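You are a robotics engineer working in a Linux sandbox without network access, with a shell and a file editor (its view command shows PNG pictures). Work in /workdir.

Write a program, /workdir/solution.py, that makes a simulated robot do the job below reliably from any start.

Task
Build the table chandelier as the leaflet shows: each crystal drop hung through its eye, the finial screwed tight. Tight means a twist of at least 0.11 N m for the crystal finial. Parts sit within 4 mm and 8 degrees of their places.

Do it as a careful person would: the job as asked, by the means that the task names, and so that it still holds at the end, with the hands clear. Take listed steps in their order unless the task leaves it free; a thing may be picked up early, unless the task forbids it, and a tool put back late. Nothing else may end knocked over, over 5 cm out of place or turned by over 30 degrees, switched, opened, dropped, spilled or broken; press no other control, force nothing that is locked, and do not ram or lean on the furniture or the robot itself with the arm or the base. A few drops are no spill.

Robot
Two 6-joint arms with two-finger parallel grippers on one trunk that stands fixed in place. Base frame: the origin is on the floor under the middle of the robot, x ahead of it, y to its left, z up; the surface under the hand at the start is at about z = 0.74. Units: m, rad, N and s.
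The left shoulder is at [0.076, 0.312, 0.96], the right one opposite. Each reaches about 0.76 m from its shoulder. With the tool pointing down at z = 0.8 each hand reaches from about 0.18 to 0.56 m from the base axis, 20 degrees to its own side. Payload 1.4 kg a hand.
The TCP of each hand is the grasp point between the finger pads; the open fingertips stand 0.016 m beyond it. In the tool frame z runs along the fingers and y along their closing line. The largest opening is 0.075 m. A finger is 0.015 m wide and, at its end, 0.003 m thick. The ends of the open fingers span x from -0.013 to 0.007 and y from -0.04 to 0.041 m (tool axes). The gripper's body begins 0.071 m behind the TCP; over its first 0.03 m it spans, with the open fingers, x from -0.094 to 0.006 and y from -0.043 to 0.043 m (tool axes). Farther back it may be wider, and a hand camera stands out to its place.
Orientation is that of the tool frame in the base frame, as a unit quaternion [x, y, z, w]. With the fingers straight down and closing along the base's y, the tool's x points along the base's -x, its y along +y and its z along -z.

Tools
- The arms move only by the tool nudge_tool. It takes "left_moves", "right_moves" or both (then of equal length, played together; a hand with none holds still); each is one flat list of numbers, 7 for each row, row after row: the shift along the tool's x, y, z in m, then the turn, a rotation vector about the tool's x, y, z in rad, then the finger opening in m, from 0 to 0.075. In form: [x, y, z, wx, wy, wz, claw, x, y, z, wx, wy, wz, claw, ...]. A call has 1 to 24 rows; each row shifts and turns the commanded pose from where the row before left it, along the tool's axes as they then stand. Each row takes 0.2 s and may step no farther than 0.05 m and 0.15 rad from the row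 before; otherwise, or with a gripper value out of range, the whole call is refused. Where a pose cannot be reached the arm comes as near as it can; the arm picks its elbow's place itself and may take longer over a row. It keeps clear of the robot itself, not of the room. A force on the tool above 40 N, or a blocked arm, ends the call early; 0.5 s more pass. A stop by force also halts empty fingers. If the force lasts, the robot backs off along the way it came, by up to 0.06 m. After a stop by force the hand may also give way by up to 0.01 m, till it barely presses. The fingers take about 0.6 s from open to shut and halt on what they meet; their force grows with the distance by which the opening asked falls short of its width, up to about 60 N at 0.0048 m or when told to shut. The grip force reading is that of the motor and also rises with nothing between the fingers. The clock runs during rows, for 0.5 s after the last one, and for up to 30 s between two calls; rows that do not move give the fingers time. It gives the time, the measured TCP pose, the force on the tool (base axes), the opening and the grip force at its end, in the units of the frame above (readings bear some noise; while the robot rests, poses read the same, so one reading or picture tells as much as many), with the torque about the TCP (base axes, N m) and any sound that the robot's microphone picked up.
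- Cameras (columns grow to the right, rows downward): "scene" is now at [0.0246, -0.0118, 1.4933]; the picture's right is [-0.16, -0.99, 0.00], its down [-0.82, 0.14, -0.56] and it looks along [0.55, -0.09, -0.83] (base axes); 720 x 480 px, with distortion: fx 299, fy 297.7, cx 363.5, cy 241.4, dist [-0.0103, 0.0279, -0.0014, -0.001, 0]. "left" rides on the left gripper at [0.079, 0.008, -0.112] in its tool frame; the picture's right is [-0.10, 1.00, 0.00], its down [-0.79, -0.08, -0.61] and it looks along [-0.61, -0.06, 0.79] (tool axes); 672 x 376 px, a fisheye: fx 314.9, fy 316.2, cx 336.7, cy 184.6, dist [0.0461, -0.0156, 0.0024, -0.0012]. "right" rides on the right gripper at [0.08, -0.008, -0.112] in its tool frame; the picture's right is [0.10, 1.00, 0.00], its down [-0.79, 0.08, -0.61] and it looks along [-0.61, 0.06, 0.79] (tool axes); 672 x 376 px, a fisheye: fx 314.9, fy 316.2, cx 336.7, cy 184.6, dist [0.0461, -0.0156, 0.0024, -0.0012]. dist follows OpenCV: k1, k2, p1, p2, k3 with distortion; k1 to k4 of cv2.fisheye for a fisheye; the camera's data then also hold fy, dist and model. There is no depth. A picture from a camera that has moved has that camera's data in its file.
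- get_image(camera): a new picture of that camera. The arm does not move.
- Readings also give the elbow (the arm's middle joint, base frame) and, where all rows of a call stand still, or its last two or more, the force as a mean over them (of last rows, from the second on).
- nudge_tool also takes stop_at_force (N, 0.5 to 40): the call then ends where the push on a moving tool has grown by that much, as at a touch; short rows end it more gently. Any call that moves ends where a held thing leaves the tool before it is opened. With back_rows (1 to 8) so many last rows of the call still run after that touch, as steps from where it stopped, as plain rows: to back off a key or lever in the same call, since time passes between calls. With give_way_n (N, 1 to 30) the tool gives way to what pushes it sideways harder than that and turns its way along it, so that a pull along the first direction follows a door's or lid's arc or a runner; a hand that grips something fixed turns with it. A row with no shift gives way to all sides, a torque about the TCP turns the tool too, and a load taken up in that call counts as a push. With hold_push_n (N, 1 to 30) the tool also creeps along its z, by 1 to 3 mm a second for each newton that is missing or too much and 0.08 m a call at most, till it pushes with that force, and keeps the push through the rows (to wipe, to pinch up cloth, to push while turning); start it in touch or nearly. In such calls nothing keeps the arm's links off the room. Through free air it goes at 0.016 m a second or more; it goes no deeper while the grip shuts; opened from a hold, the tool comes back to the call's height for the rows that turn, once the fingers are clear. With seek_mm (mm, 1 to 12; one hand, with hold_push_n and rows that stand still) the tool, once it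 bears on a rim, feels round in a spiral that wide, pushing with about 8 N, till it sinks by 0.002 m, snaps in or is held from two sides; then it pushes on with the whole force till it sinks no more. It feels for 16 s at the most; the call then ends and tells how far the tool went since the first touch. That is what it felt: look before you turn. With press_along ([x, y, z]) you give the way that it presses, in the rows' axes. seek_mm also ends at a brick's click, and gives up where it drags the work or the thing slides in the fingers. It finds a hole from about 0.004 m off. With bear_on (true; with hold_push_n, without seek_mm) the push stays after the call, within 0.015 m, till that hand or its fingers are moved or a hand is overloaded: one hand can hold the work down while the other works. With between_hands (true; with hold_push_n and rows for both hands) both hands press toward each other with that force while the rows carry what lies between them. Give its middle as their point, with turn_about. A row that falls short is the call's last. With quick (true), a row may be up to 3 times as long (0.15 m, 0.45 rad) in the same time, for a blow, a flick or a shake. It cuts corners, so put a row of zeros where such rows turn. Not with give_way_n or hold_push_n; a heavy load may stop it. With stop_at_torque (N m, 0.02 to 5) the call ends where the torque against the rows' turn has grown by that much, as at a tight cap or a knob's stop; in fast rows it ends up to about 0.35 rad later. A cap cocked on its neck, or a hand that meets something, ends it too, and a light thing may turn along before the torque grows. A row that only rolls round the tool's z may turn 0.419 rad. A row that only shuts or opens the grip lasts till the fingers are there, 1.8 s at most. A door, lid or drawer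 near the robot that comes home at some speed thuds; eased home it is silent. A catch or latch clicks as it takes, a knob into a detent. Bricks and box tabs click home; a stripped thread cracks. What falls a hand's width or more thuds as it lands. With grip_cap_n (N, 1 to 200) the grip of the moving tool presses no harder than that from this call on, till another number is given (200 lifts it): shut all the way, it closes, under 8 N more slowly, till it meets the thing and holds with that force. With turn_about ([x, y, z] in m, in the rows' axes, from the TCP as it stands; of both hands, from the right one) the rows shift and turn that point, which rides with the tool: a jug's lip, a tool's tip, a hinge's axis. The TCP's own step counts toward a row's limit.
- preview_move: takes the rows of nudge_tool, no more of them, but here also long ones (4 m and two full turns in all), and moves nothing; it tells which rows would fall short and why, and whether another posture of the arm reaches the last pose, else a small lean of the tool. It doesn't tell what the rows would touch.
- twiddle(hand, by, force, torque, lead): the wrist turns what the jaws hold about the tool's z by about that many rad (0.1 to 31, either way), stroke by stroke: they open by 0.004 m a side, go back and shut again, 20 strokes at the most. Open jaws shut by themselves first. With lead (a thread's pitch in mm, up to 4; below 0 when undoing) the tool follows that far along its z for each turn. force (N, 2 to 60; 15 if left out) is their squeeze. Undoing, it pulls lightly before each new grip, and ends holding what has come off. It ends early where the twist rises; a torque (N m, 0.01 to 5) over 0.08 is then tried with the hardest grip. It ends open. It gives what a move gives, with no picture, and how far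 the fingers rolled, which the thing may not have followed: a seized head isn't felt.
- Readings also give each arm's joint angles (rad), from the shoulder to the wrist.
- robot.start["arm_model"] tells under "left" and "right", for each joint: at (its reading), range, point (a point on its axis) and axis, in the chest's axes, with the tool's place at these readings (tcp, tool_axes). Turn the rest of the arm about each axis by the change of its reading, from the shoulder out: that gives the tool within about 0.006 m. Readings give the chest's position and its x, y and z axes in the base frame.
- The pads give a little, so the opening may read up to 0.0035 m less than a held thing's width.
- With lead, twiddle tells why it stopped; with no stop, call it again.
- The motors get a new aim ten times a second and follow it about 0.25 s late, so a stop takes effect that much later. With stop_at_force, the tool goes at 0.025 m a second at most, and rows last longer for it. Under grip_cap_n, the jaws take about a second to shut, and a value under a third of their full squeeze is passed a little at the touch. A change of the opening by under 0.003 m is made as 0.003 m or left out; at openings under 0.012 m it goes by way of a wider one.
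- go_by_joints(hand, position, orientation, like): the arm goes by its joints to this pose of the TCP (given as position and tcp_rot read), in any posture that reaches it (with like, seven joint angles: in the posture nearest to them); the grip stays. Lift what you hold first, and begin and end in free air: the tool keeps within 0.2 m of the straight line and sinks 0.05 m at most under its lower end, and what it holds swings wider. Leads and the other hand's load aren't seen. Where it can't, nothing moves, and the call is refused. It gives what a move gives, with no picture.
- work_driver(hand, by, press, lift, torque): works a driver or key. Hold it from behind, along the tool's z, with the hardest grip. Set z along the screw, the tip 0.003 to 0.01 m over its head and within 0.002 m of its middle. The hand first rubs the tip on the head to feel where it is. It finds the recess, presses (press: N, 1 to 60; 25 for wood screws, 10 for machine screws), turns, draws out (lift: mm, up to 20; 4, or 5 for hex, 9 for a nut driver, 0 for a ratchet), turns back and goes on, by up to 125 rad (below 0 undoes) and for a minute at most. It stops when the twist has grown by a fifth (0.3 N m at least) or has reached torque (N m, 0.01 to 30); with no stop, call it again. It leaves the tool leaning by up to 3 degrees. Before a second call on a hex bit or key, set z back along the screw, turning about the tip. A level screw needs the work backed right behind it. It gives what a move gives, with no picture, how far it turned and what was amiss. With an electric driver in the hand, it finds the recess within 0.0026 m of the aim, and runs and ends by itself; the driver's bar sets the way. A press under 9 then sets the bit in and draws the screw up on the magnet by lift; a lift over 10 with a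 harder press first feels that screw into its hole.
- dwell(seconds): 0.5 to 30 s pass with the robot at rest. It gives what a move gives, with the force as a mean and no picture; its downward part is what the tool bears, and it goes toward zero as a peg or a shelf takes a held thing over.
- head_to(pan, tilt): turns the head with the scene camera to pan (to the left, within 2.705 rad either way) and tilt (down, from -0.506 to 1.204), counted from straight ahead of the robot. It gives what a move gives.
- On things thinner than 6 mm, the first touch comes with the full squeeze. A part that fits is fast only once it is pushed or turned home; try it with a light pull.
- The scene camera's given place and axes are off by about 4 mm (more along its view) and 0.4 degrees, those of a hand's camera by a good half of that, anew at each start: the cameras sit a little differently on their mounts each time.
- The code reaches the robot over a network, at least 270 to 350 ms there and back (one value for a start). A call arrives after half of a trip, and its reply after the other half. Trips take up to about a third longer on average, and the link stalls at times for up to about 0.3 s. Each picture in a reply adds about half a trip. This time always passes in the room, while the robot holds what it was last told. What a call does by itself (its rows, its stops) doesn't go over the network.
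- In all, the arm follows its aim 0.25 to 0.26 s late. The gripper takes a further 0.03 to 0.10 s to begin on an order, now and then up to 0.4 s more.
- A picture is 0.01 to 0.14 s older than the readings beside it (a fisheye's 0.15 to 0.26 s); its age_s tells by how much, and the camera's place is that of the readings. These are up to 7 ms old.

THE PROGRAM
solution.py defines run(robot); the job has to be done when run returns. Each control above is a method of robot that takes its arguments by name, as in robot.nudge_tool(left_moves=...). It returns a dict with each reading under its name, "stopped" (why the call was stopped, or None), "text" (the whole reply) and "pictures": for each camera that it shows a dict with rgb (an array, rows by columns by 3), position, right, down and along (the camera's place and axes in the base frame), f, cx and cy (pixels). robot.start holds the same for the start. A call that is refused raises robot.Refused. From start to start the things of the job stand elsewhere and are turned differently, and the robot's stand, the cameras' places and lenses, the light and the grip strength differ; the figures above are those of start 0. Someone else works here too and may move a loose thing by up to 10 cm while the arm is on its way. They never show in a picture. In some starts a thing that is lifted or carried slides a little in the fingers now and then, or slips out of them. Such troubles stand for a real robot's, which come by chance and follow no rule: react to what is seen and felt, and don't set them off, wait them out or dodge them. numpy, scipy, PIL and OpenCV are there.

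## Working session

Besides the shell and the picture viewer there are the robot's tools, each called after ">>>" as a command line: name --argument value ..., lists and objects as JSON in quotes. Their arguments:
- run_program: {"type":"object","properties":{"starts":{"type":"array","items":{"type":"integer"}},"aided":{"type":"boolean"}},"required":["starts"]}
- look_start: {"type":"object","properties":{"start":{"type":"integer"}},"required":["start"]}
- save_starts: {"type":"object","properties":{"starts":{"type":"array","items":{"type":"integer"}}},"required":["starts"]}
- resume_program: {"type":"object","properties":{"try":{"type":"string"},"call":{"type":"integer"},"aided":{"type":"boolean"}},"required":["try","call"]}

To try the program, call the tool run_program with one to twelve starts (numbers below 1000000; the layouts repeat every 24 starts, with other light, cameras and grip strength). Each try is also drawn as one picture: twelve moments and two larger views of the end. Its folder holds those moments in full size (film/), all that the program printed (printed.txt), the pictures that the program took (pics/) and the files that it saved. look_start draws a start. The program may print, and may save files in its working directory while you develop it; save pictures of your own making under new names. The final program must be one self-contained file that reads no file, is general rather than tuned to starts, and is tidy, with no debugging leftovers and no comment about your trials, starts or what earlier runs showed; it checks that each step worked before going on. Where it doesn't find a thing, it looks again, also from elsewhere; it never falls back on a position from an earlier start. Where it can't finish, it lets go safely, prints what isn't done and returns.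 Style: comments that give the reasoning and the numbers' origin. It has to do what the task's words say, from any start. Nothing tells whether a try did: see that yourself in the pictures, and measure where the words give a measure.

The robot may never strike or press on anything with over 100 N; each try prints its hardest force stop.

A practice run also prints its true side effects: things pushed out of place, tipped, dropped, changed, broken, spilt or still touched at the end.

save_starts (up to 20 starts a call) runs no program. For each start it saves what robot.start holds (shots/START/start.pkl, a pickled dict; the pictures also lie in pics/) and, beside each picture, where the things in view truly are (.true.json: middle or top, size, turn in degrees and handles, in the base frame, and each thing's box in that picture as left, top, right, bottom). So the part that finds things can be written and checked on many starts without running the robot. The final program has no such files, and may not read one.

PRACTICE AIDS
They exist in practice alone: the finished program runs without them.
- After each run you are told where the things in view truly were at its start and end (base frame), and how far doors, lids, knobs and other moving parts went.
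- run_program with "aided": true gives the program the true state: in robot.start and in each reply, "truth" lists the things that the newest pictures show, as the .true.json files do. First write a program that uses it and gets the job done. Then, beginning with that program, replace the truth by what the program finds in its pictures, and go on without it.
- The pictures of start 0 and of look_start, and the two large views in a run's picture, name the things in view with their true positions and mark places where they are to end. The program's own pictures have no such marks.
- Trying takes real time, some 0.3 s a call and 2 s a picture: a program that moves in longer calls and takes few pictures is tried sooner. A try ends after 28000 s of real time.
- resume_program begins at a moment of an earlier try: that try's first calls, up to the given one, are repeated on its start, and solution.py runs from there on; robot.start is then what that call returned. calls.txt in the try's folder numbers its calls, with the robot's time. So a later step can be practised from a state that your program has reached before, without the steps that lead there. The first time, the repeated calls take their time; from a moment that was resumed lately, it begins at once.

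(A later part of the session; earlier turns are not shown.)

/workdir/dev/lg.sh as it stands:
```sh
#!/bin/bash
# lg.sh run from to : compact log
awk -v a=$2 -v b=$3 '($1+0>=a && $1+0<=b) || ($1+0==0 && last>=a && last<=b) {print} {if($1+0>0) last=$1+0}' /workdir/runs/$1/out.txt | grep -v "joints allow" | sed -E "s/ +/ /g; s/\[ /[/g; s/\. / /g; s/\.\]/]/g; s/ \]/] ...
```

>>> run_program --starts '[50,53,55,57,58,60,61,62,63,64,66,68]'

```text
start 50: the program ran to its end; ended at 1754 s after 720 calls; force stops 0; side effects: none; picture: runs/031_start50/film.png
truly, at the start (base frame, m): chandelier foot middle [0.533, -0.117, 0.835], turned 40.0 degrees; large star middle [0.515, -0.338, 0.759], turned -41.0 degrees; crystal spacer middle [0.431, -0.433, 0.775], turned -86.0 degrees; small star middle [0.384, -0.328, 0.759], turned -41.0 degrees; clear crystal drop middle [0.54, 0.154, 0.804], turned -113.0 degrees; clear crystal drop middle [0.522, 0.113, 0.804], turned -113.0 degrees; clear crystal drop middle [0.505, 0.073, 0.804], turned -113.0 degrees; clear crystal drop middle [0.488, 0.032, 0.804], turned -113.0 degrees; pink crystal drop middle [0.47, 0.183, 0.796], turned -113.0 degrees; pink crystal drop middle [0.453, 0.142, 0.796], turned -113.0 degrees; pink crystal drop middle [0.436, 0.102, 0.796], turned -113.0 degrees; pink crystal drop middle [0.419, 0.061, 0.796], turned -113.0 degrees; purple crystal drop middle [0.401, 0.212, 0.788], turned -113.0 degrees; purple crystal drop middle [0.384, 0.172, 0.788], turned -113.0 degrees; purple crystal drop middle [0.367, 0.131, 0.788], turned -113.0 degrees; purple crystal drop middle [0.35, 0.091, 0.788], turned -113.0 degrees
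truly, at the end (base frame, m): chandelier foot middle [0.318, -0.061, 0.835], turned 39.0 degrees; large star middle [0.317, -0.061, 0.844], turned 40.0 degrees; crystal spacer middle [0.318, -0.061, 0.878], turned -40.0 degrees; small star middle [0.317, -0.061, 0.912], turned -51.0 degrees; clear crystal drop middle [0.366, -0.12, 0.816], turned -172.0 degrees; clear crystal drop middle [0.259, -0.11, 0.816], turned 169.0 degrees; clear crystal drop middle [0.375, -0.012, 0.816], turned -169.0 degrees; clear crystal drop middle [0.269, -0.003, 0.816], turned -151.0 degrees; pink crystal drop middle [0.372, -0.066, 0.824], turned 147.0 degrees; pink crystal drop middle [0.264, -0.056, 0.824], turned -103.0 degrees; pink crystal drop middle [0.313, -0.115, 0.824], turned 179.0 degrees; pink crystal drop middle [0.322, -0.008, 0.824], turned -164.0 degrees; purple crystal drop middle [0.289, -0.085, 0.9], turned 149.0 degrees; purple crystal drop middle [0.346, -0.037, 0.9], turned 172.0 degrees; purple crystal drop middle [0.341, -0.09, 0.9], turned -150.0 degrees; purple crystal drop middle [0.293, -0.032, 0.9], turned -151.0 degrees
The chandelier is built.
END ok calls 720 pics 157 t 1754.2 cpu 83

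start 53: the program ran to its end; ended at 1840 s after 757 calls; force stops 0; side effects: none; picture: runs/031_start53/film.png
truly, at the start (base frame, m): chandelier foot middle [0.513, 0.022, 0.835], turned 30.0 degrees; large star middle [0.55, -0.208, 0.759], turned -45.0 degrees; crystal spacer middle [0.46, -0.298, 0.775], turned -90.0 degrees; small star middle [0.42, -0.19, 0.759], turned -45.0 degrees; clear crystal drop middle [0.659, 0.296, 0.804], turned -113.0 degrees; clear crystal drop middle [0.642, 0.256, 0.804], turned -113.0 degrees; clear crystal drop middle [0.625, 0.215, 0.804], turned -113.0 degrees; clear crystal drop middle [0.607, 0.175, 0.804], turned -113.0 degrees; pink crystal drop middle [0.59, 0.326, 0.796], turned -113.0 degrees; pink crystal drop middle [0.573, 0.285, 0.796], turned -113.0 degrees; pink crystal drop middle [0.556, 0.245, 0.796], turned -113.0 degrees; pink crystal drop middle [0.538, 0.204, 0.796], turned -113.0 degrees; purple crystal drop middle [0.521, 0.355, 0.788], turned -113.0 degrees; purple crystal drop middle [0.504, 0.315, 0.788], turned -113.0 degrees; purple crystal drop middle [0.487, 0.274, 0.788], turned -113.0 degrees; purple crystal drop middle [0.469, 0.234, 0.788], turned -113.0 degrees
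truly, at the end (base frame, m): chandelier foot middle [0.379, -0.038, 0.835], turned 43.0 degrees; large star middle [0.379, -0.039, 0.844], turned -45.0 degrees; crystal spacer middle [0.379, -0.039, 0.878], turned -66.0 degrees; small star middle [0.379, -0.039, 0.912], turned -47.0 degrees; clear crystal drop middle [0.433, -0.093, 0.816], turned -168.0 degrees; clear crystal drop middle [0.326, -0.093, 0.816], turned 175.0 degrees; clear crystal drop middle [0.433, 0.014, 0.816], turned -176.0 degrees; clear crystal drop middle [0.326, 0.015, 0.816], turned -168.0 degrees; pink crystal drop middle [0.38, -0.093, 0.824], turned 174.0 degrees; pink crystal drop middle [0.433, -0.039, 0.824], turned 148.0 degrees; pink crystal drop middle [0.326, -0.039, 0.824], turned -148.0 degrees; pink crystal drop middle [0.379, 0.014, 0.824], turned 176.0 degrees; purple crystal drop middle [0.352, -0.065, 0.9], turned 129.0 degrees; purple crystal drop middle [0.406, -0.013, 0.9], turned 149.0 degrees; purple crystal drop middle [0.406, -0.066, 0.9], turned -176.0 degrees; purple crystal drop middle [0.354, -0.011, 0.9], turned -169.0 degrees
The chandelier is built.
END ok calls 757 pics 158 t 1839.9 cpu 82

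start 55: the program ran to its end; ended at 1984 s after 824 calls; force stops 0; side effects: none; picture: runs/031_start55/film.png
truly, at the start (base frame, m): chandelier foot middle [0.613, 0.051, 0.835], turned -85.0 degrees; large star middle [0.587, -0.205, 0.759], turned -49.0 degrees; crystal spacer middle [0.492, -0.289, 0.775], turned -94.0 degrees; small star middle [0.459, -0.179, 0.759], turned -49.0 degrees; clear crystal drop middle [0.546, 0.362, 0.804], turned -86.0 degrees; clear crystal drop middle [0.549, 0.318, 0.804], turned -86.0 degrees; clear crystal drop middle [0.552, 0.274, 0.804], turned -86.0 degrees; clear crystal drop middle [0.556, 0.23, 0.804], turned -86.0 degrees; pink crystal drop middle [0.472, 0.357, 0.796], turned -86.0 degrees; pink crystal drop middle [0.475, 0.313, 0.796], turned -86.0 degrees; pink crystal drop middle [0.478, 0.269, 0.796], turned -86.0 degrees; pink crystal drop middle [0.481, 0.225, 0.796], turned -86.0 degrees; purple crystal drop middle [0.397, 0.352, 0.788], turned -86.0 degrees; purple crystal drop middle [0.4, 0.308, 0.788], turned -86.0 degrees; purple crystal drop middle [0.403, 0.264, 0.788], turned -86.0 degrees; purple crystal drop middle [0.406, 0.22, 0.788], turned -86.0 degrees
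truly, at the end (base frame, m): chandelier foot middle [0.419, -0.039, 0.835], turned -130.0 degrees; large star middle [0.419, -0.039, 0.844], turned -40.0 degrees; crystal spacer middle [0.42, -0.039, 0.878], turned -79.0 degrees; small star middle [0.42, -0.039, 0.912], turned -40.0 degrees; clear crystal drop middle [0.478, -0.088, 0.816], turned -157.0 degrees; clear crystal drop middle [0.372, -0.098, 0.816], turned -100.0 degrees; clear crystal drop middle [0.467, 0.019, 0.816], turned -167.0 degrees; clear crystal drop middle [0.361, 0.008, 0.816], turned -142.0 degrees; pink crystal drop middle [0.425, -0.094, 0.824], turned -114.0 degrees; pink crystal drop middle [0.473, -0.035, 0.824], turned 174.0 degrees; pink crystal drop middle [0.366, -0.045, 0.824], turned -104.0 degrees; pink crystal drop middle [0.414, 0.013, 0.824], turned -157.0 degrees; purple crystal drop middle [0.394, -0.068, 0.9], turned -179.0 degrees; purple crystal drop middle [0.448, -0.064, 0.9], turned -163.0 degrees; purple crystal drop middle [0.444, -0.011, 0.9], turned -159.0 degrees; purple crystal drop middle [0.39, -0.015, 0.9], turned -119.0 degrees
Trouble with the large star: the right arm was stopped: stopped in row 13 (right hand): the arm was blocked; tThe chandelier is built.
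END ok calls 824 pics 176 t 1984.3 cpu 89

start 57: the program ran to its end; ended at 1784 s after 760 calls; force stops 0; side effects: none; picture: runs/031_start57/film.png
truly, at the start (base frame, m): chandelier foot middle [0.462, 0.003, 0.835], turned 92.0 degrees; large star middle [0.507, -0.198, 0.759], turned -44.0 degrees; crystal spacer middle [0.419, -0.291, 0.775], turned -89.0 degrees; small star middle [0.376, -0.184, 0.759], turned -44.0 degrees; clear crystal drop middle [0.559, 0.274, 0.804], turned -87.0 degrees; clear crystal drop middle [0.561, 0.23, 0.804], turned -87.0 degrees; clear crystal drop middle [0.564, 0.186, 0.804], turned -87.0 degrees; clear crystal drop middle [0.566, 0.142, 0.804], turned -87.0 degrees; pink crystal drop middle [0.484, 0.27, 0.796], turned -87.0 degrees; pink crystal drop middle [0.486, 0.226, 0.796], turned -87.0 degrees; pink crystal drop middle [0.489, 0.182, 0.796], turned -87.0 degrees; pink crystal drop middle [0.491, 0.138, 0.796], turned -87.0 degrees; purple crystal drop middle [0.409, 0.266, 0.788], turned -87.0 degrees; purple crystal drop middle [0.411, 0.222, 0.788], turned -87.0 degrees; purple crystal drop middle [0.414, 0.178, 0.788], turned -87.0 degrees; purple crystal drop middle [0.416, 0.134, 0.788], turned -87.0 degrees
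truly, at the end (base frame, m): chandelier foot middle [0.316, -0.035, 0.835], turned 45.0 degrees; large star middle [0.316, -0.035, 0.844], turned 47.0 degrees; crystal spacer middle [0.316, -0.035, 0.878], turned -54.0 degrees; small star middle [0.316, -0.035, 0.912], turned -46.0 degrees; clear crystal drop middle [0.264, -0.091, 0.816], turned -173.0 degrees; clear crystal drop middle [0.367, 0.021, 0.816], turned -141.0 degrees; clear crystal drop middle [0.261, 0.016, 0.816], turned -156.0 degrees; clear crystal drop middle [0.372, -0.087, 0.816], turned -122.0 degrees; pink crystal drop middle [0.37, -0.033, 0.824], turned -123.0 degrees; pink crystal drop middle [0.263, -0.037, 0.824], turned -153.0 degrees; pink crystal drop middle [0.314, 0.018, 0.824], turned -155.0 degrees; pink crystal drop middle [0.319, -0.09, 0.824], turned -155.0 degrees; purple crystal drop middle [0.342, -0.008, 0.9], turned -173.0 degrees; purple crystal drop middle [0.289, -0.061, 0.9], turned -178.0 degrees; purple crystal drop middle [0.343, -0.061, 0.9], turned -136.0 degrees; purple crystal drop middle [0.289, -0.007, 0.9], turned -126.0 degrees
The chandelier is built.
END ok calls 760 pics 157 t 1783.5 cpu 82

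start 58: the program ran to its end; ended at 1994 s after 846 calls; force stops 0; side effects: none; picture: runs/031_start58/film.png
truly, at the start (base frame, m): chandelier foot middle [0.474, -0.055, 0.835], turned -93.0 degrees; large star middle [0.554, -0.303, 0.759], turned -45.0 degrees; crystal spacer middle [0.465, -0.393, 0.775], turned -90.0 degrees; small star middle [0.424, -0.285, 0.759], turned -45.0 degrees; clear crystal drop middle [0.544, 0.268, 0.804], turned -96.0 degrees; clear crystal drop middle [0.539, 0.224, 0.804], turned -96.0 degrees; clear crystal drop middle [0.535, 0.18, 0.804], turned -96.0 degrees; clear crystal drop middle [0.53, 0.136, 0.804], turned -96.0 degrees; pink crystal drop middle [0.469, 0.276, 0.796], turned -96.0 degrees; pink crystal drop middle [0.465, 0.232, 0.796], turned -96.0 degrees; pink crystal drop middle [0.46, 0.188, 0.796], turned -96.0 degrees; pink crystal drop middle [0.455, 0.144, 0.796], turned -96.0 degrees; purple crystal drop middle [0.395, 0.283, 0.788], turned -96.0 degrees; purple crystal drop middle [0.39, 0.24, 0.788], turned -96.0 degrees; purple crystal drop middle [0.385, 0.196, 0.788], turned -96.0 degrees; purple crystal drop middle [0.381, 0.152, 0.788], turned -96.0 degrees
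truly, at the end (base frame, m): chandelier foot middle [0.395, -0.049, 0.835], turned -172.0 degrees; large star middle [0.395, -0.049, 0.844], turned -82.0 degrees; crystal spacer middle [0.395, -0.048, 0.878], turned -92.0 degrees; small star middle [0.394, -0.049, 0.912], turned -82.0 degrees; clear crystal drop middle [0.406, -0.124, 0.816], turned 156.0 degrees; clear crystal drop middle [0.32, -0.059, 0.816], turned 118.0 degrees; clear crystal drop middle [0.469, -0.038, 0.816], turned 178.0 degrees; clear crystal drop middle [0.384, 0.026, 0.816], turned -173.0 degrees; pink crystal drop middle [0.363, -0.092, 0.824], turned -142.0 degrees; pink crystal drop middle [0.438, -0.081, 0.824], turned 127.0 degrees; pink crystal drop middle [0.427, -0.006, 0.824], turned 158.0 degrees; pink crystal drop middle [0.352, -0.017, 0.824], turned 168.0 degrees; purple crystal drop middle [0.432, -0.044, 0.9], turned 134.0 degrees; purple crystal drop middle [0.357, -0.055, 0.9], turned 128.0 degrees; purple crystal drop middle [0.4, -0.087, 0.9], turned -167.0 degrees; purple crystal drop middle [0.39, -0.012, 0.9], turned -162.0 degrees
Trouble with the large star: the large star does not go down
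Trouble with the large star: the large star does not go down
Trouble with the large star: the large star does not go down
Trouble with the large star: the large star does not go down
Trouble with the large star: the large star does not go down
Trouble with the large star: the large star does not go down
Trouble with the large star: the large star does not go down
The chandelier is built.
END ok calls 846 pics 177 t 1993.9 cpu 91

start 60: the program ran to its end; ended at 1849 s after 764 calls; force stops 0; side effects: none; picture: runs/031_start60/film.png
truly, at the start (base frame, m): chandelier foot middle [0.505, -0.088, 0.835], turned -12.0 degrees; large star middle [0.572, -0.338, 0.759], turned -39.0 degrees; crystal spacer middle [0.492, -0.437, 0.775], turned -84.0 degrees; small star middle [0.441, -0.334, 0.759], turned -39.0 degrees; clear crystal drop middle [0.566, 0.248, 0.804], turned -59.0 degrees; clear crystal drop middle [0.589, 0.21, 0.804], turned -59.0 degrees; clear crystal drop middle [0.611, 0.173, 0.804], turned -59.0 degrees; clear crystal drop middle [0.634, 0.135, 0.804], turned -59.0 degrees; pink crystal drop middle [0.502, 0.21, 0.796], turned -59.0 degrees; pink crystal drop middle [0.524, 0.172, 0.796], turned -59.0 degrees; pink crystal drop middle [0.547, 0.134, 0.796], turned -59.0 degrees; pink crystal drop middle [0.569, 0.096, 0.796], turned -59.0 degrees; purple crystal drop middle [0.437, 0.171, 0.788], turned -59.0 degrees; purple crystal drop middle [0.46, 0.133, 0.788], turned -59.0 degrees; purple crystal drop middle [0.483, 0.096, 0.788], turned -59.0 degrees; purple crystal drop middle [0.505, 0.058, 0.788], turned -59.0 degrees
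truly, at the end (base frame, m): chandelier foot middle [0.368, -0.039, 0.835], turned -43.0 degrees; large star middle [0.368, -0.039, 0.844], turned -43.0 degrees; crystal spacer middle [0.368, -0.039, 0.878], turned -45.0 degrees; small star middle [0.368, -0.039, 0.912], turned -44.0 degrees; clear crystal drop middle [0.317, -0.095, 0.816], turned -81.0 degrees; clear crystal drop middle [0.424, -0.09, 0.816], turned -116.0 degrees; clear crystal drop middle [0.419, 0.016, 0.816], turned -121.0 degrees; clear crystal drop middle [0.313, 0.012, 0.816], turned -105.0 degrees; pink crystal drop middle [0.371, -0.092, 0.824], turned -132.0 degrees; pink crystal drop middle [0.422, -0.036, 0.824], turned -53.0 degrees; pink crystal drop middle [0.314, -0.042, 0.824], turned -43.0 degrees; pink crystal drop middle [0.366, 0.015, 0.824], turned -102.0 degrees; purple crystal drop middle [0.341, -0.067, 0.9], turned -149.0 degrees; purple crystal drop middle [0.393, -0.012, 0.9], turned -135.0 degrees; purple crystal drop middle [0.394, -0.065, 0.9], turned -62.0 degrees; purple crystal drop middle [0.34, -0.013, 0.9], turned -91.0 degrees
The chandelier is built.
END ok calls 764 pics 156 t 1848.6 cpu 80

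start 61: the program ran to its end; ended at 1907 s after 771 calls; force stops 0; side effects: none; picture: runs/031_start61/film.png
truly, at the start (base frame, m): chandelier foot middle [0.514, -0.11, 0.835], turned -180.0 degrees; large star middle [0.542, -0.331, 0.759], turned -23.0 degrees; crystal spacer middle [0.493, -0.448, 0.775], turned -68.0 degrees; small star middle [0.415, -0.363, 0.759], turned -23.0 degrees; clear crystal drop middle [0.526, 0.168, 0.804], turned -88.0 degrees; clear crystal drop middle [0.527, 0.124, 0.804], turned -88.0 degrees; clear crystal drop middle [0.529, 0.08, 0.804], turned -88.0 degrees; clear crystal drop middle [0.531, 0.036, 0.804], turned -88.0 degrees; pink crystal drop middle [0.451, 0.165, 0.796], turned -88.0 degrees; pink crystal drop middle [0.452, 0.121, 0.796], turned -88.0 degrees; pink crystal drop middle [0.454, 0.077, 0.796], turned -88.0 degrees; pink crystal drop middle [0.456, 0.033, 0.796], turned -88.0 degrees; purple crystal drop middle [0.376, 0.162, 0.788], turned -88.0 degrees; purple crystal drop middle [0.377, 0.118, 0.788], turned -88.0 degrees; purple crystal drop middle [0.379, 0.074, 0.788], turned -88.0 degrees; purple crystal drop middle [0.381, 0.03, 0.788], turned -88.0 degrees
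truly, at the end (base frame, m): chandelier foot middle [0.369, -0.117, 0.835], turned 124.0 degrees; large star middle [0.37, -0.117, 0.844], turned 36.0 degrees; crystal spacer middle [0.37, -0.118, 0.878], turned -45.0 degrees; small star middle [0.37, -0.118, 0.912], turned 34.0 degrees; clear crystal drop middle [0.415, -0.179, 0.816], turned 174.0 degrees; clear crystal drop middle [0.309, -0.162, 0.816], turned -158.0 degrees; clear crystal drop middle [0.43, -0.073, 0.816], turned -133.0 degrees; clear crystal drop middle [0.325, -0.056, 0.816], turned -146.0 degrees; pink crystal drop middle [0.361, -0.171, 0.824], turned -108.0 degrees; pink crystal drop middle [0.422, -0.126, 0.824], turned 174.0 degrees; pink crystal drop middle [0.317, -0.109, 0.824], turned -108.0 degrees; pink crystal drop middle [0.378, -0.065, 0.824], turned -134.0 degrees; purple crystal drop middle [0.339, -0.139, 0.9], turned 173.0 degrees; purple crystal drop middle [0.391, -0.149, 0.9], turned -137.0 degrees; purple crystal drop middle [0.402, -0.097, 0.9], turned -153.0 degrees; purple crystal drop middle [0.349, -0.086, 0.9], turned -131.0 degrees
The chandelier is built.
END ok calls 771 pics 165 t 1906.6 cpu 92

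start 62: the program ran to its end; ended at 1809 s after 741 calls; force stops 0; side effects: none; picture: runs/031_start62/film.png
truly, at the start (base frame, m): chandelier foot middle [0.576, 0.001, 0.835], turned 101.0 degrees; large star middle [0.55, -0.208, 0.759], turned -45.0 degrees; crystal spacer middle [0.46, -0.298, 0.775], turned -90.0 degrees; small star middle [0.42, -0.19, 0.759], turned -45.0 degrees; clear crystal drop middle [0.614, 0.309, 0.804], turned -120.0 degrees; clear crystal drop middle [0.593, 0.27, 0.804], turned -120.0 degrees; clear crystal drop middle [0.571, 0.232, 0.804], turned -120.0 degrees; clear crystal drop middle [0.549, 0.194, 0.804], turned -120.0 degrees; pink crystal drop middle [0.549, 0.346, 0.796], turned -120.0 degrees; pink crystal drop middle [0.527, 0.307, 0.796], turned -120.0 degrees; pink crystal drop middle [0.506, 0.269, 0.796], turned -120.0 degrees; pink crystal drop middle [0.484, 0.231, 0.796], turned -120.0 degrees; purple crystal drop middle [0.484, 0.383, 0.788], turned -120.0 degrees; purple crystal drop middle [0.462, 0.344, 0.788], turned -120.0 degrees; purple crystal drop middle [0.44, 0.306, 0.788], turned -120.0 degrees; purple crystal drop middle [0.419, 0.268, 0.788], turned -120.0 degrees
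truly, at the end (base frame, m): chandelier foot middle [0.372, -0.039, 0.835], turned 37.0 degrees; large star middle [0.372, -0.039, 0.844], turned -51.0 degrees; crystal spacer middle [0.372, -0.04, 0.878], turned -71.0 degrees; small star middle [0.372, -0.039, 0.912], turned -52.0 degrees; clear crystal drop middle [0.313, -0.087, 0.816], turned -142.0 degrees; clear crystal drop middle [0.43, 0.008, 0.816], turned 170.0 degrees; clear crystal drop middle [0.42, -0.099, 0.816], turned -167.0 degrees; clear crystal drop middle [0.324, 0.019, 0.816], turned 177.0 degrees; pink crystal drop middle [0.426, -0.045, 0.824], turned 129.0 degrees; pink crystal drop middle [0.319, -0.034, 0.824], turned -173.0 degrees; pink crystal drop middle [0.367, -0.094, 0.824], turned 159.0 degrees; pink crystal drop middle [0.378, 0.013, 0.824], turned 162.0 degrees; purple crystal drop middle [0.342, -0.064, 0.9], turned 114.0 degrees; purple crystal drop middle [0.395, -0.069, 0.9], turned 159.0 degrees; purple crystal drop middle [0.401, -0.016, 0.9], turned 141.0 degrees; purple crystal drop middle [0.348, -0.01, 0.9], turned 169.0 degrees
The chandelier is built.
END ok calls 741 pics 154 t 1809.0 cpu 80

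start 63: the program ran to its end; ended at 1769 s after 734 calls; force stops 0; side effects: none; picture: runs/031_start63/film.png
truly, at the start (base frame, m): chandelier foot middle [0.523, -0.04, 0.835], turned 95.0 degrees; large star middle [0.497, -0.298, 0.759], turned -47.0 degrees; crystal spacer middle [0.404, -0.385, 0.775], turned -92.0 degrees; small star middle [0.368, -0.275, 0.759], turned -47.0 degrees; clear crystal drop middle [0.51, 0.25, 0.804], turned -106.0 degrees; clear crystal drop middle [0.498, 0.208, 0.804], turned -106.0 degrees; clear crystal drop middle [0.486, 0.165, 0.804], turned -106.0 degrees; clear crystal drop middle [0.474, 0.123, 0.804], turned -106.0 degrees; pink crystal drop middle [0.437, 0.27, 0.796], turned -106.0 degrees; pink crystal drop middle [0.426, 0.228, 0.796], turned -106.0 degrees; pink crystal drop middle [0.414, 0.186, 0.796], turned -106.0 degrees; pink crystal drop middle [0.402, 0.143, 0.796], turned -106.0 degrees; purple crystal drop middle [0.365, 0.291, 0.788], turned -106.0 degrees; purple crystal drop middle [0.353, 0.248, 0.788], turned -106.0 degrees; purple crystal drop middle [0.341, 0.206, 0.788], turned -106.0 degrees; purple crystal drop middle [0.33, 0.163, 0.788], turned -106.0 degrees
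truly, at the end (base frame, m): chandelier foot middle [0.315, -0.034, 0.835], turned 36.0 degrees; large star middle [0.315, -0.034, 0.844], turned -52.0 degrees; crystal spacer middle [0.315, -0.034, 0.878], turned -52.0 degrees; small star middle [0.315, -0.035, 0.912], turned -54.0 degrees; clear crystal drop middle [0.255, -0.081, 0.816], turned 146.0 degrees; clear crystal drop middle [0.374, 0.012, 0.816], turned 168.0 degrees; clear crystal drop middle [0.36, -0.094, 0.816], turned -163.0 degrees; clear crystal drop middle [0.268, 0.026, 0.816], turned -151.0 degrees; pink crystal drop middle [0.308, -0.087, 0.824], turned 177.0 degrees; pink crystal drop middle [0.368, -0.042, 0.824], turned 158.0 degrees; pink crystal drop middle [0.262, -0.028, 0.824], turned -172.0 degrees; pink crystal drop middle [0.321, 0.018, 0.824], turned -170.0 degrees; purple crystal drop middle [0.284, -0.058, 0.9], turned 156.0 degrees; purple crystal drop middle [0.345, -0.012, 0.9], turned 169.0 degrees; purple crystal drop middle [0.337, -0.066, 0.9], turned -163.0 degrees; purple crystal drop middle [0.292, -0.005, 0.9], turned -151.0 degrees
The chandelier is built.
END ok calls 734 pics 154 t 1769.3 cpu 78

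start 64: the program ran to its end; ended at 1665 s after 691 calls; force stops 0; side effects: none; picture: runs/031_start64/film.png
truly, at the start (base frame, m): chandelier foot middle [0.553, -0.088, 0.835], turned 69.0 degrees; large star middle [0.554, -0.321, 0.759], turned -53.0 degrees; crystal spacer middle [0.453, -0.398, 0.775], turned -98.0 degrees; small star middle [0.428, -0.285, 0.759], turned -53.0 degrees; clear crystal drop middle [0.577, 0.237, 0.804], turned -92.0 degrees; clear crystal drop middle [0.575, 0.193, 0.804], turned -92.0 degrees; clear crystal drop middle [0.573, 0.149, 0.804], turned -92.0 degrees; clear crystal drop middle [0.571, 0.105, 0.804], turned -92.0 degrees; pink crystal drop middle [0.502, 0.24, 0.796], turned -92.0 degrees; pink crystal drop middle [0.5, 0.196, 0.796], turned -92.0 degrees; pink crystal drop middle [0.498, 0.152, 0.796], turned -92.0 degrees; pink crystal drop middle [0.496, 0.108, 0.796], turned -92.0 degrees; purple crystal drop middle [0.427, 0.243, 0.788], turned -92.0 degrees; purple crystal drop middle [0.425, 0.199, 0.788], turned -92.0 degrees; purple crystal drop middle [0.423, 0.155, 0.788], turned -92.0 degrees; purple crystal drop middle [0.421, 0.112, 0.788], turned -92.0 degrees
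truly, at the end (base frame, m): chandelier foot middle [0.367, -0.04, 0.835], turned 47.0 degrees; large star middle [0.368, -0.04, 0.844], turned -42.0 degrees; crystal spacer middle [0.368, -0.039, 0.878], turned -53.0 degrees; small star middle [0.367, -0.039, 0.912], turned -43.0 degrees; clear crystal drop middle [0.317, -0.096, 0.816], turned 167.0 degrees; clear crystal drop middle [0.418, 0.017, 0.816], turned -151.0 degrees; clear crystal drop middle [0.424, -0.091, 0.816], turned -132.0 degrees; clear crystal drop middle [0.312, 0.011, 0.816], turned -133.0 degrees; pink crystal drop middle [0.422, -0.037, 0.824], turned -171.0 degrees; pink crystal drop middle [0.315, -0.043, 0.824], turned -113.0 degrees; pink crystal drop middle [0.365, 0.013, 0.824], turned -154.0 degrees; pink crystal drop middle [0.371, -0.094, 0.824], turned -145.0 degrees; purple crystal drop middle [0.395, -0.065, 0.9], turned -141.0 degrees; purple crystal drop middle [0.392, -0.012, 0.9], turned -171.0 degrees; purple crystal drop middle [0.342, -0.068, 0.9], turned -155.0 degrees; purple crystal drop middle [0.34, -0.014, 0.9], turned -122.0 degrees
The chandelier is built.
END ok calls 691 pics 150 t 1665.2 cpu 75

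start 66: the program ran to its end; ended at 1494 s after 637 calls; force stops 0; side effects: cd pink1 on the floor; cd short0 on the floor; picture: runs/031_start66/film.png
truly, at the start (base frame, m): chandelier foot middle [0.437, -0.06, 0.835], turned 109.0 degrees; large star middle [0.52, -0.282, 0.759], turned -34.0 degrees; crystal spacer middle [0.449, -0.388, 0.775], turned -79.0 degrees; small star middle [0.389, -0.29, 0.759], turned -34.0 degrees; clear crystal drop middle [0.51, 0.255, 0.804], turned -71.0 degrees; clear crystal drop middle [0.524, 0.213, 0.804], turned -71.0 degrees; clear crystal drop middle [0.538, 0.172, 0.804], turned -71.0 degrees; clear crystal drop middle [0.552, 0.13, 0.804], turned -71.0 degrees; pink crystal drop middle [0.438, 0.231, 0.796], turned -71.0 degrees; pink crystal drop middle [0.453, 0.189, 0.796], turned -71.0 degrees; pink crystal drop middle [0.467, 0.148, 0.796], turned -71.0 degrees; pink crystal drop middle [0.481, 0.106, 0.796], turned -71.0 degrees; purple crystal drop middle [0.367, 0.207, 0.788], turned -71.0 degrees; purple crystal drop middle [0.382, 0.165, 0.788], turned -71.0 degrees; purple crystal drop middle [0.396, 0.124, 0.788], turned -71.0 degrees; purple crystal drop middle [0.41, 0.082, 0.788], turned -71.0 degrees
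truly, at the end (base frame, m): chandelier foot middle [0.437, -0.464, 0.808], turned 58.0 degrees; large star middle [0.445, -0.471, 0.809], turned 48.0 degrees; crystal spacer middle [0.472, -0.491, 0.811], turned -117.0 degrees; small star middle [0.499, -0.512, 0.815], turned -122.0 degrees; clear crystal drop middle [0.387, -0.498, 0.85], turned 165.0 degrees; clear crystal drop middle [0.465, -0.411, 0.754], turned -132.0 degrees; clear crystal drop middle [0.453, -0.412, 0.859], turned 163.0 degrees; clear crystal drop middle [0.414, -0.508, 0.749], turned -119.0 degrees; pink crystal drop middle [0.437, -0.457, 0.752], turned -113.0 degrees; pink crystal drop middle [0.435, -0.422, 0.007], turned 106.0 degrees; pink crystal drop middle [0.41, -0.511, 0.802], turned -108.0 degrees; pink crystal drop middle [0.462, -0.415, 0.811], turned -133.0 degrees; purple crystal drop middle [0.089, -0.545, 0.007], turned 110.0 degrees; purple crystal drop middle [0.477, -0.529, 0.84], turned -132.0 degrees; purple crystal drop middle [0.263, -0.581, 0.749], turned -139.0 degrees; purple crystal drop middle [0.587, -0.194, 0.747], turned 84.0 degrees
Trouble with the finial: the small star is not where it was believed to be
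Trouble with the finial: the finial is not in its place
Trouble with the finial: the small star is not where it was believed to be
Trouble with the finial: the small star is not where it was believed to be
Trouble with the finial: the small star is not where it was believed to be
Trouble with the finial: the small star is not where it was believed to be
Trouble with the finial: the small star is not where it was believed to be
Trouble with the finial: the small star is not where it was believed to be
Gave up: the finial could not be put in place
Not done: the small star is not in place; the finial is not in place; the finial is not tight
END ok calls 637 pics 178 t 1494.0 cpu 137

start 68: the program ran to its end; ended at 1872 s after 789 calls; force stops 0; side effects: none; picture: runs/031_start68/film.png
truly, at the start (base frame, m): chandelier foot middle [0.542, 0.068, 0.835], turned -26.0 degrees; large star middle [0.5, -0.158, 0.759], turned -45.0 degrees; crystal spacer middle [0.41, -0.248, 0.775], turned -90.0 degrees; small star middle [0.37, -0.14, 0.759], turned -45.0 degrees; clear crystal drop middle [0.544, 0.389, 0.804], turned -117.0 degrees; clear crystal drop middle [0.524, 0.35, 0.804], turned -117.0 degrees; clear crystal drop middle [0.504, 0.311, 0.804], turned -117.0 degrees; clear crystal drop middle [0.484, 0.272, 0.804], turned -117.0 degrees; pink crystal drop middle [0.477, 0.423, 0.796], turned -117.0 degrees; pink crystal drop middle [0.457, 0.384, 0.796], turned -117.0 degrees; pink crystal drop middle [0.437, 0.345, 0.796], turned -117.0 degrees; pink crystal drop middle [0.417, 0.305, 0.796], turned -117.0 degrees; purple crystal drop middle [0.41, 0.457, 0.788], turned -117.0 degrees; purple crystal drop middle [0.39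, 0.418, 0.788], turned -117.0 degrees; purple crystal drop middle [0.37, 0.379, 0.788], turned -117.0 degrees; purple crystal drop middle [0.351, 0.339, 0.788], turned -117.0 degrees
truly, at the end (base frame, m): chandelier foot middle [0.314, 0.001, 0.835], turned -68.0 degrees; large star middle [0.313, 0.001, 0.844], turned 24.0 degrees; crystal spacer middle [0.314, 0.002, 0.878], turned -88.0 degrees; small star middle [0.314, 0.002, 0.912], turned -68.0 degrees; clear crystal drop middle [0.245, -0.03, 0.816], turned 101.0 degrees; clear crystal drop middle [0.382, 0.033, 0.816], turned 164.0 degrees; clear crystal drop middle [0.282, 0.07, 0.816], turned 145.0 degrees; clear crystal drop middle [0.346, -0.067, 0.816], turned 165.0 degrees; pink crystal drop middle [0.264, 0.02, 0.824], turned 131.0 degrees; pink crystal drop middle [0.363, -0.018, 0.824], turned 176.0 degrees; pink crystal drop middle [0.332, 0.051, 0.824], turned 137.0 degrees; pink crystal drop middle [0.295, -0.049, 0.824], turned 143.0 degrees; purple crystal drop middle [0.348, 0.015, 0.9], turned 105.0 degrees; purple crystal drop middle [0.279, -0.013, 0.9], turned 86.0 degrees; purple crystal drop middle [0.3, 0.036, 0.9], turned 146.0 degrees; purple crystal drop middle [0.328, -0.033, 0.9], turned 152.0 degrees
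The chandelier is built.
END ok calls 789 pics 161 t 1872.3 cpu 85
```

```bash
cd /workdir; grep -nE "DONE|Trouble|!|WITHDRAW|SURVEY|STUDY" runs/031_start66/out.txt | tail -42 | cut -c1-250 | head -32
```

```text
336: 236  538.0 DONE clear drop
372: 261  593.7 DONE clear drop
405: 283  643.5 DONE clear drop
440: 307  700.4 DONE clear drop
475: 332  763.1 DONE spacer
512: 359  819.0 DONE small star
555: 388  885.3 DONE purple drop
587: 409  929.2 DONE purple drop
625: 436  986.4 DONE purple drop
660: 459 1034.9 DONE purple drop
708:Trouble with the finial: the small star is not where it was believed to be
709: 497 1118.0 WITHDRAW left None 0.0293
710: 498 1119.8 WITHDRAW right finial 0.0289
717: 504 1132.0 SURVEY 0.24600000000000008 [('foot', [321.0, -43.0, 740.0], 53), ('large star', [321.0, -43.0, 833.0], 54), ('small star', [321.0, -43.0, 901.0], -34), ('spacer', [320.0, -43.0, 875.0], 63), ('rack', [452.0, 179.0, 740.0], 20), ('mat'
754:Trouble with the finial: the finial is not in its place
755: 529 1198.6 WITHDRAW left None 0.0293
756: 530 1200.3 WITHDRAW right None 0.0468
785:Trouble with the finial: the small star is not where it was believed to be
786: 548 1235.8 WITHDRAW left None 0.0293
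787: 549 1237.9 WITHDRAW right finial 0.0281
794: 554 1247.7 SURVEY 0.24600000000000008 [('foot', [318.0, -43.0, 740.0], 53), ('large star', [318.0, -43.0, 833.0], 54), ('small star', [283.0, -549.0, 740.0], 20), ('spacer', [317.0, -43.0, 875.0], 63), ('rack', [452.0, 179.0, 740.0], 20), ('mat'
812:Trouble with the finial: the small star is not where it was believed to be
813: 564 1284.9 WITHDRAW left None 0.0293
814: 565 1287.1 WITHDRAW right finial 0.0277
820: 569 1292.4 SURVEY 0.24600000000000008 [('foot', [318.0, -43.0, 740.0], 53), ('large star', [318.0, -43.0, 833.0], 54), ('small star', [454.0, -319.0, 750.0], -27), ('spacer', [317.0, -43.0, 875.0], 63), ('rack', [452.0, 179.0, 740.0], 20), ('mat
837:Trouble with the finial: the small star is not where it was believed to be
838: 578 1326.2 WITHDRAW left None 0.0293
839: 579 1328.3 WITHDRAW right finial 0.0277
845: 583 1334.8 SURVEY 0.24600000000000008 [('foot', [318.0, -43.0, 740.0], 53), ('large star', [318.0, -43.0, 833.0], 54), ('small star', [488.0, -242.0, 750.0], 0), ('spacer', [317.0, -43.0, 875.0], 63), ('rack', [452.0, 179.0, 740.0], 20), ('mat',
863:Trouble with the finial: the small star is not where it was believed to be
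864: 592 1367.7 WITHDRAW left None 0.0293
865: 593 1370.0 WITHDRAW right finial 0.0277
```

View /workdir/runs/031_start66/film.png

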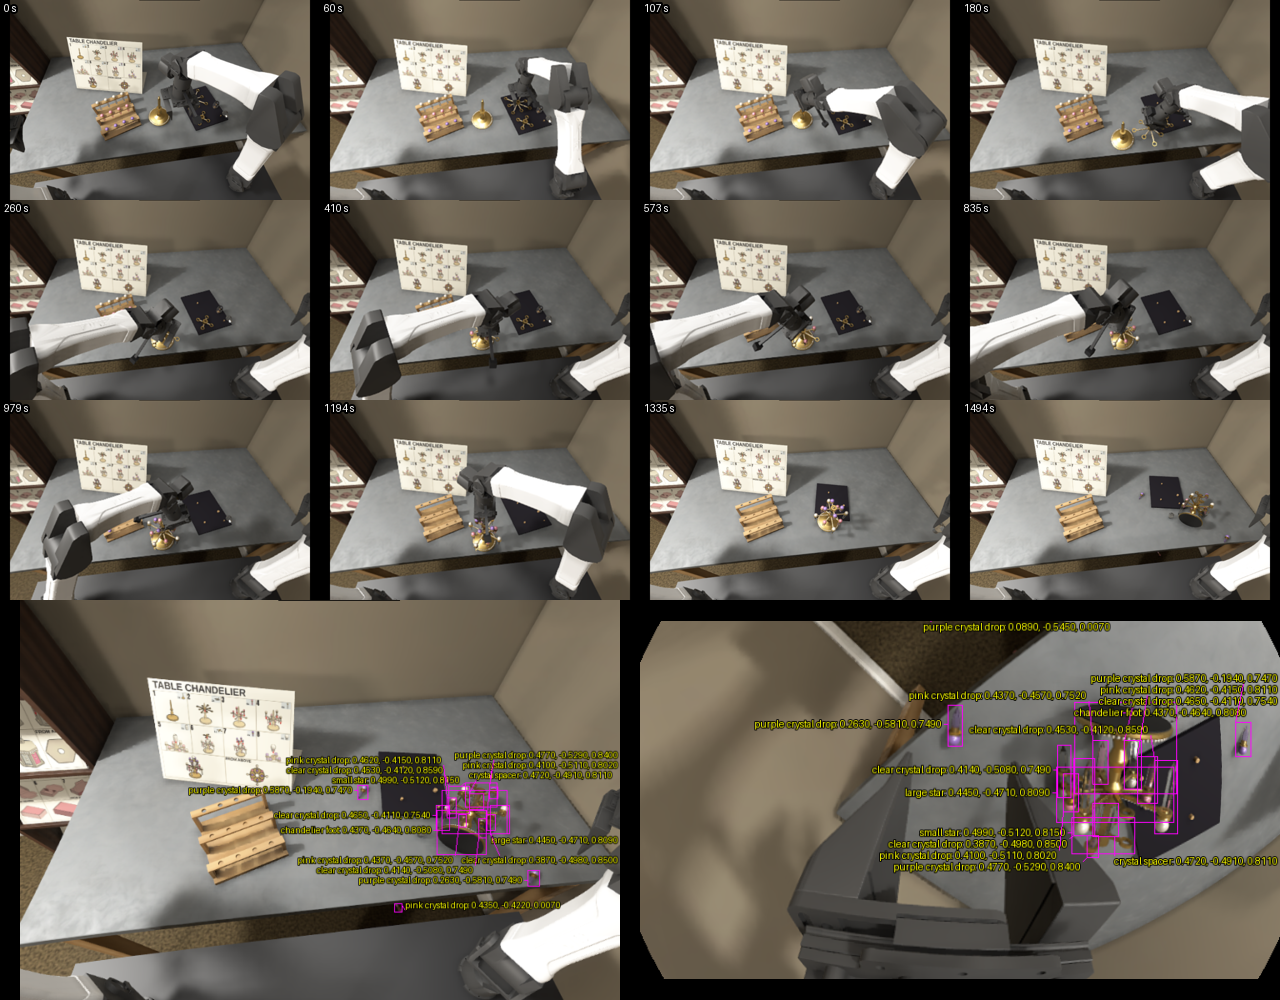

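```bash
cd /workdir && W=170 dev/lg.sh 031_start66 488 548 | grep -v "drop"; python dev/v.py 031_start66 496 497 519 528 s=1.6 c=2 b=150,60,550,370
```

```text
 488 1098.7 see 488_right finial 0.58 56/96 sd [1 0.6 0.7] d [-0.7 0.2 -0.2] [0 0.1 -0.6]
 489 1101.1 mv r 2 at [430 -240 781] [9 15] err [-0.4 -0.1 -0] [0 0.1 -0] w 0.00 tw 0.04
 490 1103.5 claw r (0, 25) -> 0.0289 21.2
 491 1107.4 mv r 12 at [430 -240 816] [9 15] err [1.7 0.5 0.8] [0 0 0.1] w 0.40 tw 0.02
 492 1107.4 see 492_right fit 0.75 50/96 sd [1 0.5 4.1] d [-0.4 -0.7 0.1] [0.9 0.2 0]
 492 1107.4 see 492_right fit 0.75 50/96 sd [1 0.5 1] d [-0.3 -0.6 0.1] [0.9 0.4 0]
 493 1112.0 mv r 12 at [393 -113 950] [29 15] err [1.2 -0.7 0.4] [0 -0.1 0.1] w 0.40 tw -0.03
 494 1115.5 mv r 10 at [317 -43 984] [44 15] err [1.5 0.4 2.4] [0.4 -0.2 0] w 0.40 tw 0.02
 495 1115.5 see 495_right foot 0.60 3/31 sd [1.1 1.2 0.8] d [0.1 0.1 0] [0 0 0]
 495 1115.5 see 495_right small star 0.51 28/55 sd [1 1 0.9] d [0.4 0.4 0.3] [0.1 -0.1 0.1]
 495 1115.5 see 495_right small star 0.61 33/54 sd [3.2 3.2 0.9] d [0.6 0.4 0.1] [0.1 0 0.1]
 496 1118.0 mv r 2 at [317 -43 969] [44 15] err [-0.4 0.9 0.4] [0.1 0 0.2] w 0.40 tw 0.02
 497 1118.0 see 497_right foot 0.42 5/20 sd [1.1 1.1 0.7] d [0 0 -0] [0 0 -0]
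 497 1118.0 see 497_right small star 0.47 24/51 sd [0.7 0.7 0.7] d [0 0.1 -0.1] [0 0 0.1]
 497 1118.0 see 497_right small star 0.53 27/51 sd [3.1 3.1 0.8] d [-0.1 0.6 -0.2] [0.1 0.1 0.3]
Trouble with the finial: the small star is not where it was believed to be
 497 1118.0 WITHDRAW left None 0.0293
 498 1119.8 WITHDRAW right finial 0.0289
 500 1123.2 mv r 5 at [316 -43 984] [44 15] err [0.3 0.4 -1.1] [-0.1 0 -0] w 0.40 tw -0.01
 501 1127.1 mv r 11 at [382 -320 991] [0 8] err [-1.1 -1.7 -0.5] [-0.4 -0.2 -0.3] w 0.40 tw -0.02
 502 1130.7 mv r 11 at [220 -530 1000] [-45 -0] err [-1 -0.8 0.9] [-0.3 0.2 0.1] w 0.39 tw 0.04
 504 1132.0 see 504_scene mat 1.00 110/110 sd [5 5 0.3] d [-4 1.4 -0] [0 0 -0.6]
 504 1132.0 see 504_scene rack 0.98 159/162 sd [5 5 0.3] d [3.8 -1.5 -0] [0 0 -0.5]
 504 1132.0 see 504_scene leaflet 0.87 142/163 sd [5 5 0.3] d [-0.1 0 0.1] [0 0 0]
 504 1132.0 SURVEY 0.24600000000000008 [('foot', [321.0, -43.0, 740.0], 53), ('large star', [321.0, -43.0, 833.0], 54), ('small star', [321.0, -43.0, 901.0], -34), ('spac
 505 1140.0 mv l 12 at [367 275 973] [1 17] err [1.3 0.2 0.2] [-0.4 -0.4 -0.1] w 0.00 tw 0.02
 506 1143.9 mv l 12 at [238 11 949] [-38 30] err [1.7 0.5 0.8] [-0.2 0.1 -0.1] w 0.00 tw 0.05
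 507 1143.9 see 507_left foot 0.98 44/53 sd [7.3 7.2 1.1] d [-2.7 1.6 -0.3] [0.1 0 -0.4]
 507 1143.9 see 507_left large star 0.95 56/59 sd [1 0.9 0.9] d [0.3 -0.4 -0.4] [0 0.3 0.2]
 508 1148.9 mv l 9 at [324 56 949] [-98 30] err [-0.2 -0.3 -1.2] [0 -0.1 -0.1] w 0.00 tw -0.02
 509 1148.9 see 509_left foot 0.97 34/45 sd [1.5 1.3 1] d [0.1 -1 0.8] [-0.1 0 -0.1]
 509 1148.9 see 509_left large star 0.69 41/59 sd [0.7 0.8 0.7] d [0.5 -0.3 0] [0.1 -0.1 0.1]
 510 1153.3 mv l 7 at [266 14 986] [-53 15] err [0.6 0.2 -0.3] [-0.3 0 -0.1] w 0.00 tw -0.02
 511 1153.3 see 511_left foot 0.83 40/61 sd [1.2 1.3 1] d [-0.8 -1.4 0.5] [-0.1 0 -0.2]
 511 1153.3 see 511_left large star 0.92 34/37 sd [0.6 0.7 0.7] d [0.2 -0.2 0.2] [-0.1 0 0.1]
 512 1158.0 mv l 12 at [373 291 994] [-6 9] err [-2.2 -0.8 1] [0.1 -0.3 -0.2] w 0.00 tw -0.01
 513 1161.8 mv l 12 at [220 530 1000] [45 0] err [-1.8 -1.8 1.8] [0.1 0 -0] w 0.00 tw 0.05
 514 1167.1 mv r 18 at [384 -308 992] [2 8] err [2.2 1.7 -0.4] [0.6 -0.2 -0.3] w 0.39 tw 0.00
 515 1171.9 mv r 17 at [317 -43 984] [43 15] err [-0.2 1.7 -0.9] [0.3 0.5 0.1] w 0.40 tw -0.03
 516 1171.9 see 516_right foot 0.50 3/29 sd [1.3 1.3 0.8] d [-0.7 0 -0.2] [0 0.1 0]
 516 1171.9 see 516_right small star 0.60 34/59 sd [1.1 1.2 1] d [-0.5 1.1 0.4] [0 -0.2 0.4]
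 516 1171.9 see 516_right small star 0.62 34/57 sd [3.2 3.2 1] d [-0.4 1.3 0.3] [0.1 -0.1 0.6]
 517 1174.5 mv r 2 at [317 -44 968] [43 15] err [1.3 1.1 0.7] [0.3 -0.3 -0] w 0.39 tw 0.01
 518 1176.3 mv r 2 at [317 -44 968] [43 15] err [1.7 0.9 1] [0.1 -0.1 -0.1] w 0.40 tw -0.03
 519 1178.1 mv r 2 at [317 -43 969] [43 15] err [1 -0.3 0.1] [0 -0.2 -0.2] w 0.40 tw -0.04
 520 1178.1 see 520_right foot 0.40 4/21 sd [1.2 1.2 0.7] d [-0.2 0 -0.1] [0 0 0]
 520 1178.1 see 520_right small star 0.58 29/50 sd [0.7 0.7 0.8] d [0.7 -0.1 0.2] [0.4 0.1 0.2]
 520 1178.1 see 520_right small star 0.63 32/51 sd [3.1 3.1 0.9] d [0.8 -0.1 0.1] [0.3 0.1 0.2]
 520 1178.1 see 520_right fit 0.67 44/95 sd [0.8 0.8 4.1] d [-0.1 0.1 -0.8] [0.2 -0.9 0]
 520 1178.1 see 520_right fit 0.69 46/96 sd [0.8 0.8 1] d [-0.3 -0.2 -0.3] [0.3 -0.6 0]
 521 1180.9 mv r 2 at [316 -45 964] [43 14] err [0.8 1 1.8] [0.3 -0.2 -0.1] w 0.39 tw 0.01
 522 1182.7 mv r 2 at [316 -45 964] [43 14] err [0.7 0.5 0.9] [0.1 -0.1 -0.2] w 0.39 tw -0.02
 523 1186.1 mv r 10 at [316 -45 954] [43 14] err [0.1 -0.1 4] [0.2 -0.5 0.1] w 0.39 tw 0.01
 524 1191.2 mv r 18 at [316 -43 955] [-7 15] err [0.3 0.7 3.6] [0.3 -0.3 0.3] w 0.39 tw 0.11
 525 1193.6 mv r 5 at [316 -43 969] [-6 15] err [-4.7 -4.6 -8.3] [-1.1 1.1 0] w 0.39 tw -0.03
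 527 1195.8 claw r (0.0464,) -> 0.0468 0.0
 528 1198.6 mv r 7 at [310 -47 1005] [-6 14] err [0.1 -1.5 0.4] [-0.1 0.1 0] w 0.00 tw 0.00
 529 1198.6 see 529_right small star 0.17 7/41 sd [1.1 1.1 0.9] d [-0.6 0 -0.3] [0 0.1 0.1]
 529 1198.6 see 529_right foot 0.00 0/23 sd [1.3 1.3 0.8] d [0 0 0] [0 0 -0]
 529 1198.6 see 529_right finial 0.24 17/70 sd [1.1 1.2 0.9] d [0.7 -1.1 0.2] [-0.3 0 -0.1]
 529 1198.6 see 529_right finial 0.68 49/72 sd [3.2 3.2 1] d [-6.3 -8.5 -0.6] [-0.1 0.5 2.6]
Trouble with the finial: the finial is not in its place
 529 1198.6 WITHDRAW left None 0.0293
 530 1200.3 WITHDRAW right None 0.0468
 531 1201.3 plan finial [46 15] cpu 83
 532 1202.3 claw r (0.0464,) -> 0.0468 0.1
 533 1205.9 mv r 7 at [311 -52 1001] [46 15] err [0.5 0.6 0.1] [0 -0.2 0.3] w 0.00 tw 0.04
 534 1205.9 see 534_right foot 0.33 2/17 sd [1.3 1.3 0.8] d [-0.1 0.1 0] [0 0 0]
 534 1205.9 see 534_right finial 0.71 52/73 sd [1.1 0.9 0.9] d [-1.5 0.9 0.6] [-0.1 -0.2 1.5]
 535 1209.3 mv r 7 at [310 -52 957] [47 15] err [-0.2 -0.1 -1.8] [0 0.1 0.1] w 0.00 tw -0.01
 536 1209.3 see 536_right finial 0.60 57/95 sd [0.7 0.7 0.8] d [0.2 -0.7 -0.8] [0 0.1 0.1]
 537 1211.7 mv r 2 at [310 -52 957] [47 15] err [0.5 -0.2 -1] [-0.1 0.1 -0.1] w 0.00 tw 0.02
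 538 1214.1 claw r (0, 25) -> 0.0281 22.1
 539 1217.0 mv r 7 at [311 -52 974] [47 15] err [-8.7 -8.2 -11.5] [-2.1 2.2 -0] w 0.41 tw 0.00
 540 1217.0 see 540_right fit 0.67 42/94 sd [0.8 0.8 4.1] d [0.1 0 -0.6] [2.3 -3.5 0]
 540 1217.0 see 540_right fit 0.65 41/94 sd [0.8 0.8 1] d [-0.1 -0.2 -0.4] [2.5 -3.7 -0]
 541 1220.4 mv r 6 at [317 -44 984] [33 11] err [-1.8 -2.3 -20.9] [-2.2 1.8 -0] w 0.43 tw -0.01
 542 1220.4 see 542_right foot 0.24 4/20 sd [1.2 1.3 0.8] d [-0.3 -0.1 -0.1] [0 0 0]
 542 1220.4 see 542_right small star 0.09 5/56 sd [1.1 1.1 0.9] d [-1.4 -1.1 -0.7] [-0.1 0.3 0.1]
 542 1220.4 see 542_right small star 0.29 30/104 sd [3.2 3.2 1] d [-7 -11.8 0] [-0.2 -0.1 4.9]
 543 1225.9 mv r 11 at [311 -96 983] [90 30] err [-6.5 -12.2 -19.7] [-4.6 2.8 -0.4] w 0.46 tw -0.02
 544 1225.9 see 544_right foot 0.00 0/11 sd [1.4 1.2 0.9] d [0 0 0] [0 0 -0]
 544 1225.9 see 544_right small star 0.31 5/16 sd [3.2 3.2 1.1] d [-1.1 -3.6 -0.7] [-0.1 0.1 2.5]
 544 1225.9 see 544_right small star 0.19 7/37 sd [4.4 4.4 1.1] d [6.9 -7.7 -0.6] [0 0.1 14]
 545 1231.7 mv r 11 at [265 -48 983] [15 30] err [-11.7 -9.2 -20.1] [-3.2 4.7 0.3] w 0.49 tw -0.03
 546 1231.7 see 546_right foot 0.15 2/19 sd [1.2 1.4 0.9] d [0.3 -0.7 -0] [0 0 -0]
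 546 1231.7 see 546_right small star 0.21 9/48 sd [4.4 4.4 1.2] d [-11.6 1.4 -0.9] [-0.1 0 -4.9]
 546 1231.7 see 546_right small star 0.36 12/37 sd [5.3 5.3 1.2] d [-10 14 -0.4] [0 0 -9.6]
 547 1235.8 mv r 5 at [287 -62 1002] [45 15] err [-2.6 -5.4 -15.9] [-2.5 2.2 0] w 0.50 tw 0.01
 548 1235.8 see 548_right foot 0.20 4/28 sd [1.3 1.3 0.9] d [-0.1 -0.2 -0.1] [0 0 -0]
 548 1235.8 see 548_right small star 0.24 20/85 sd [5.3 5.3 1.1] d [-16.4 -16.7 0] [0 0.2 -7.8]
 548 1235.8 see 548_right small star 0.26 19/80 sd [6.1 6.1 1.2] d [-18.9 7.1 0.2] [0 0.1 11.3]
Trouble with the finial: the small star is not where it was believed to be
 548 1235.8 WITHDRAW left None 0.0293
no 496
no 519
no 528
```

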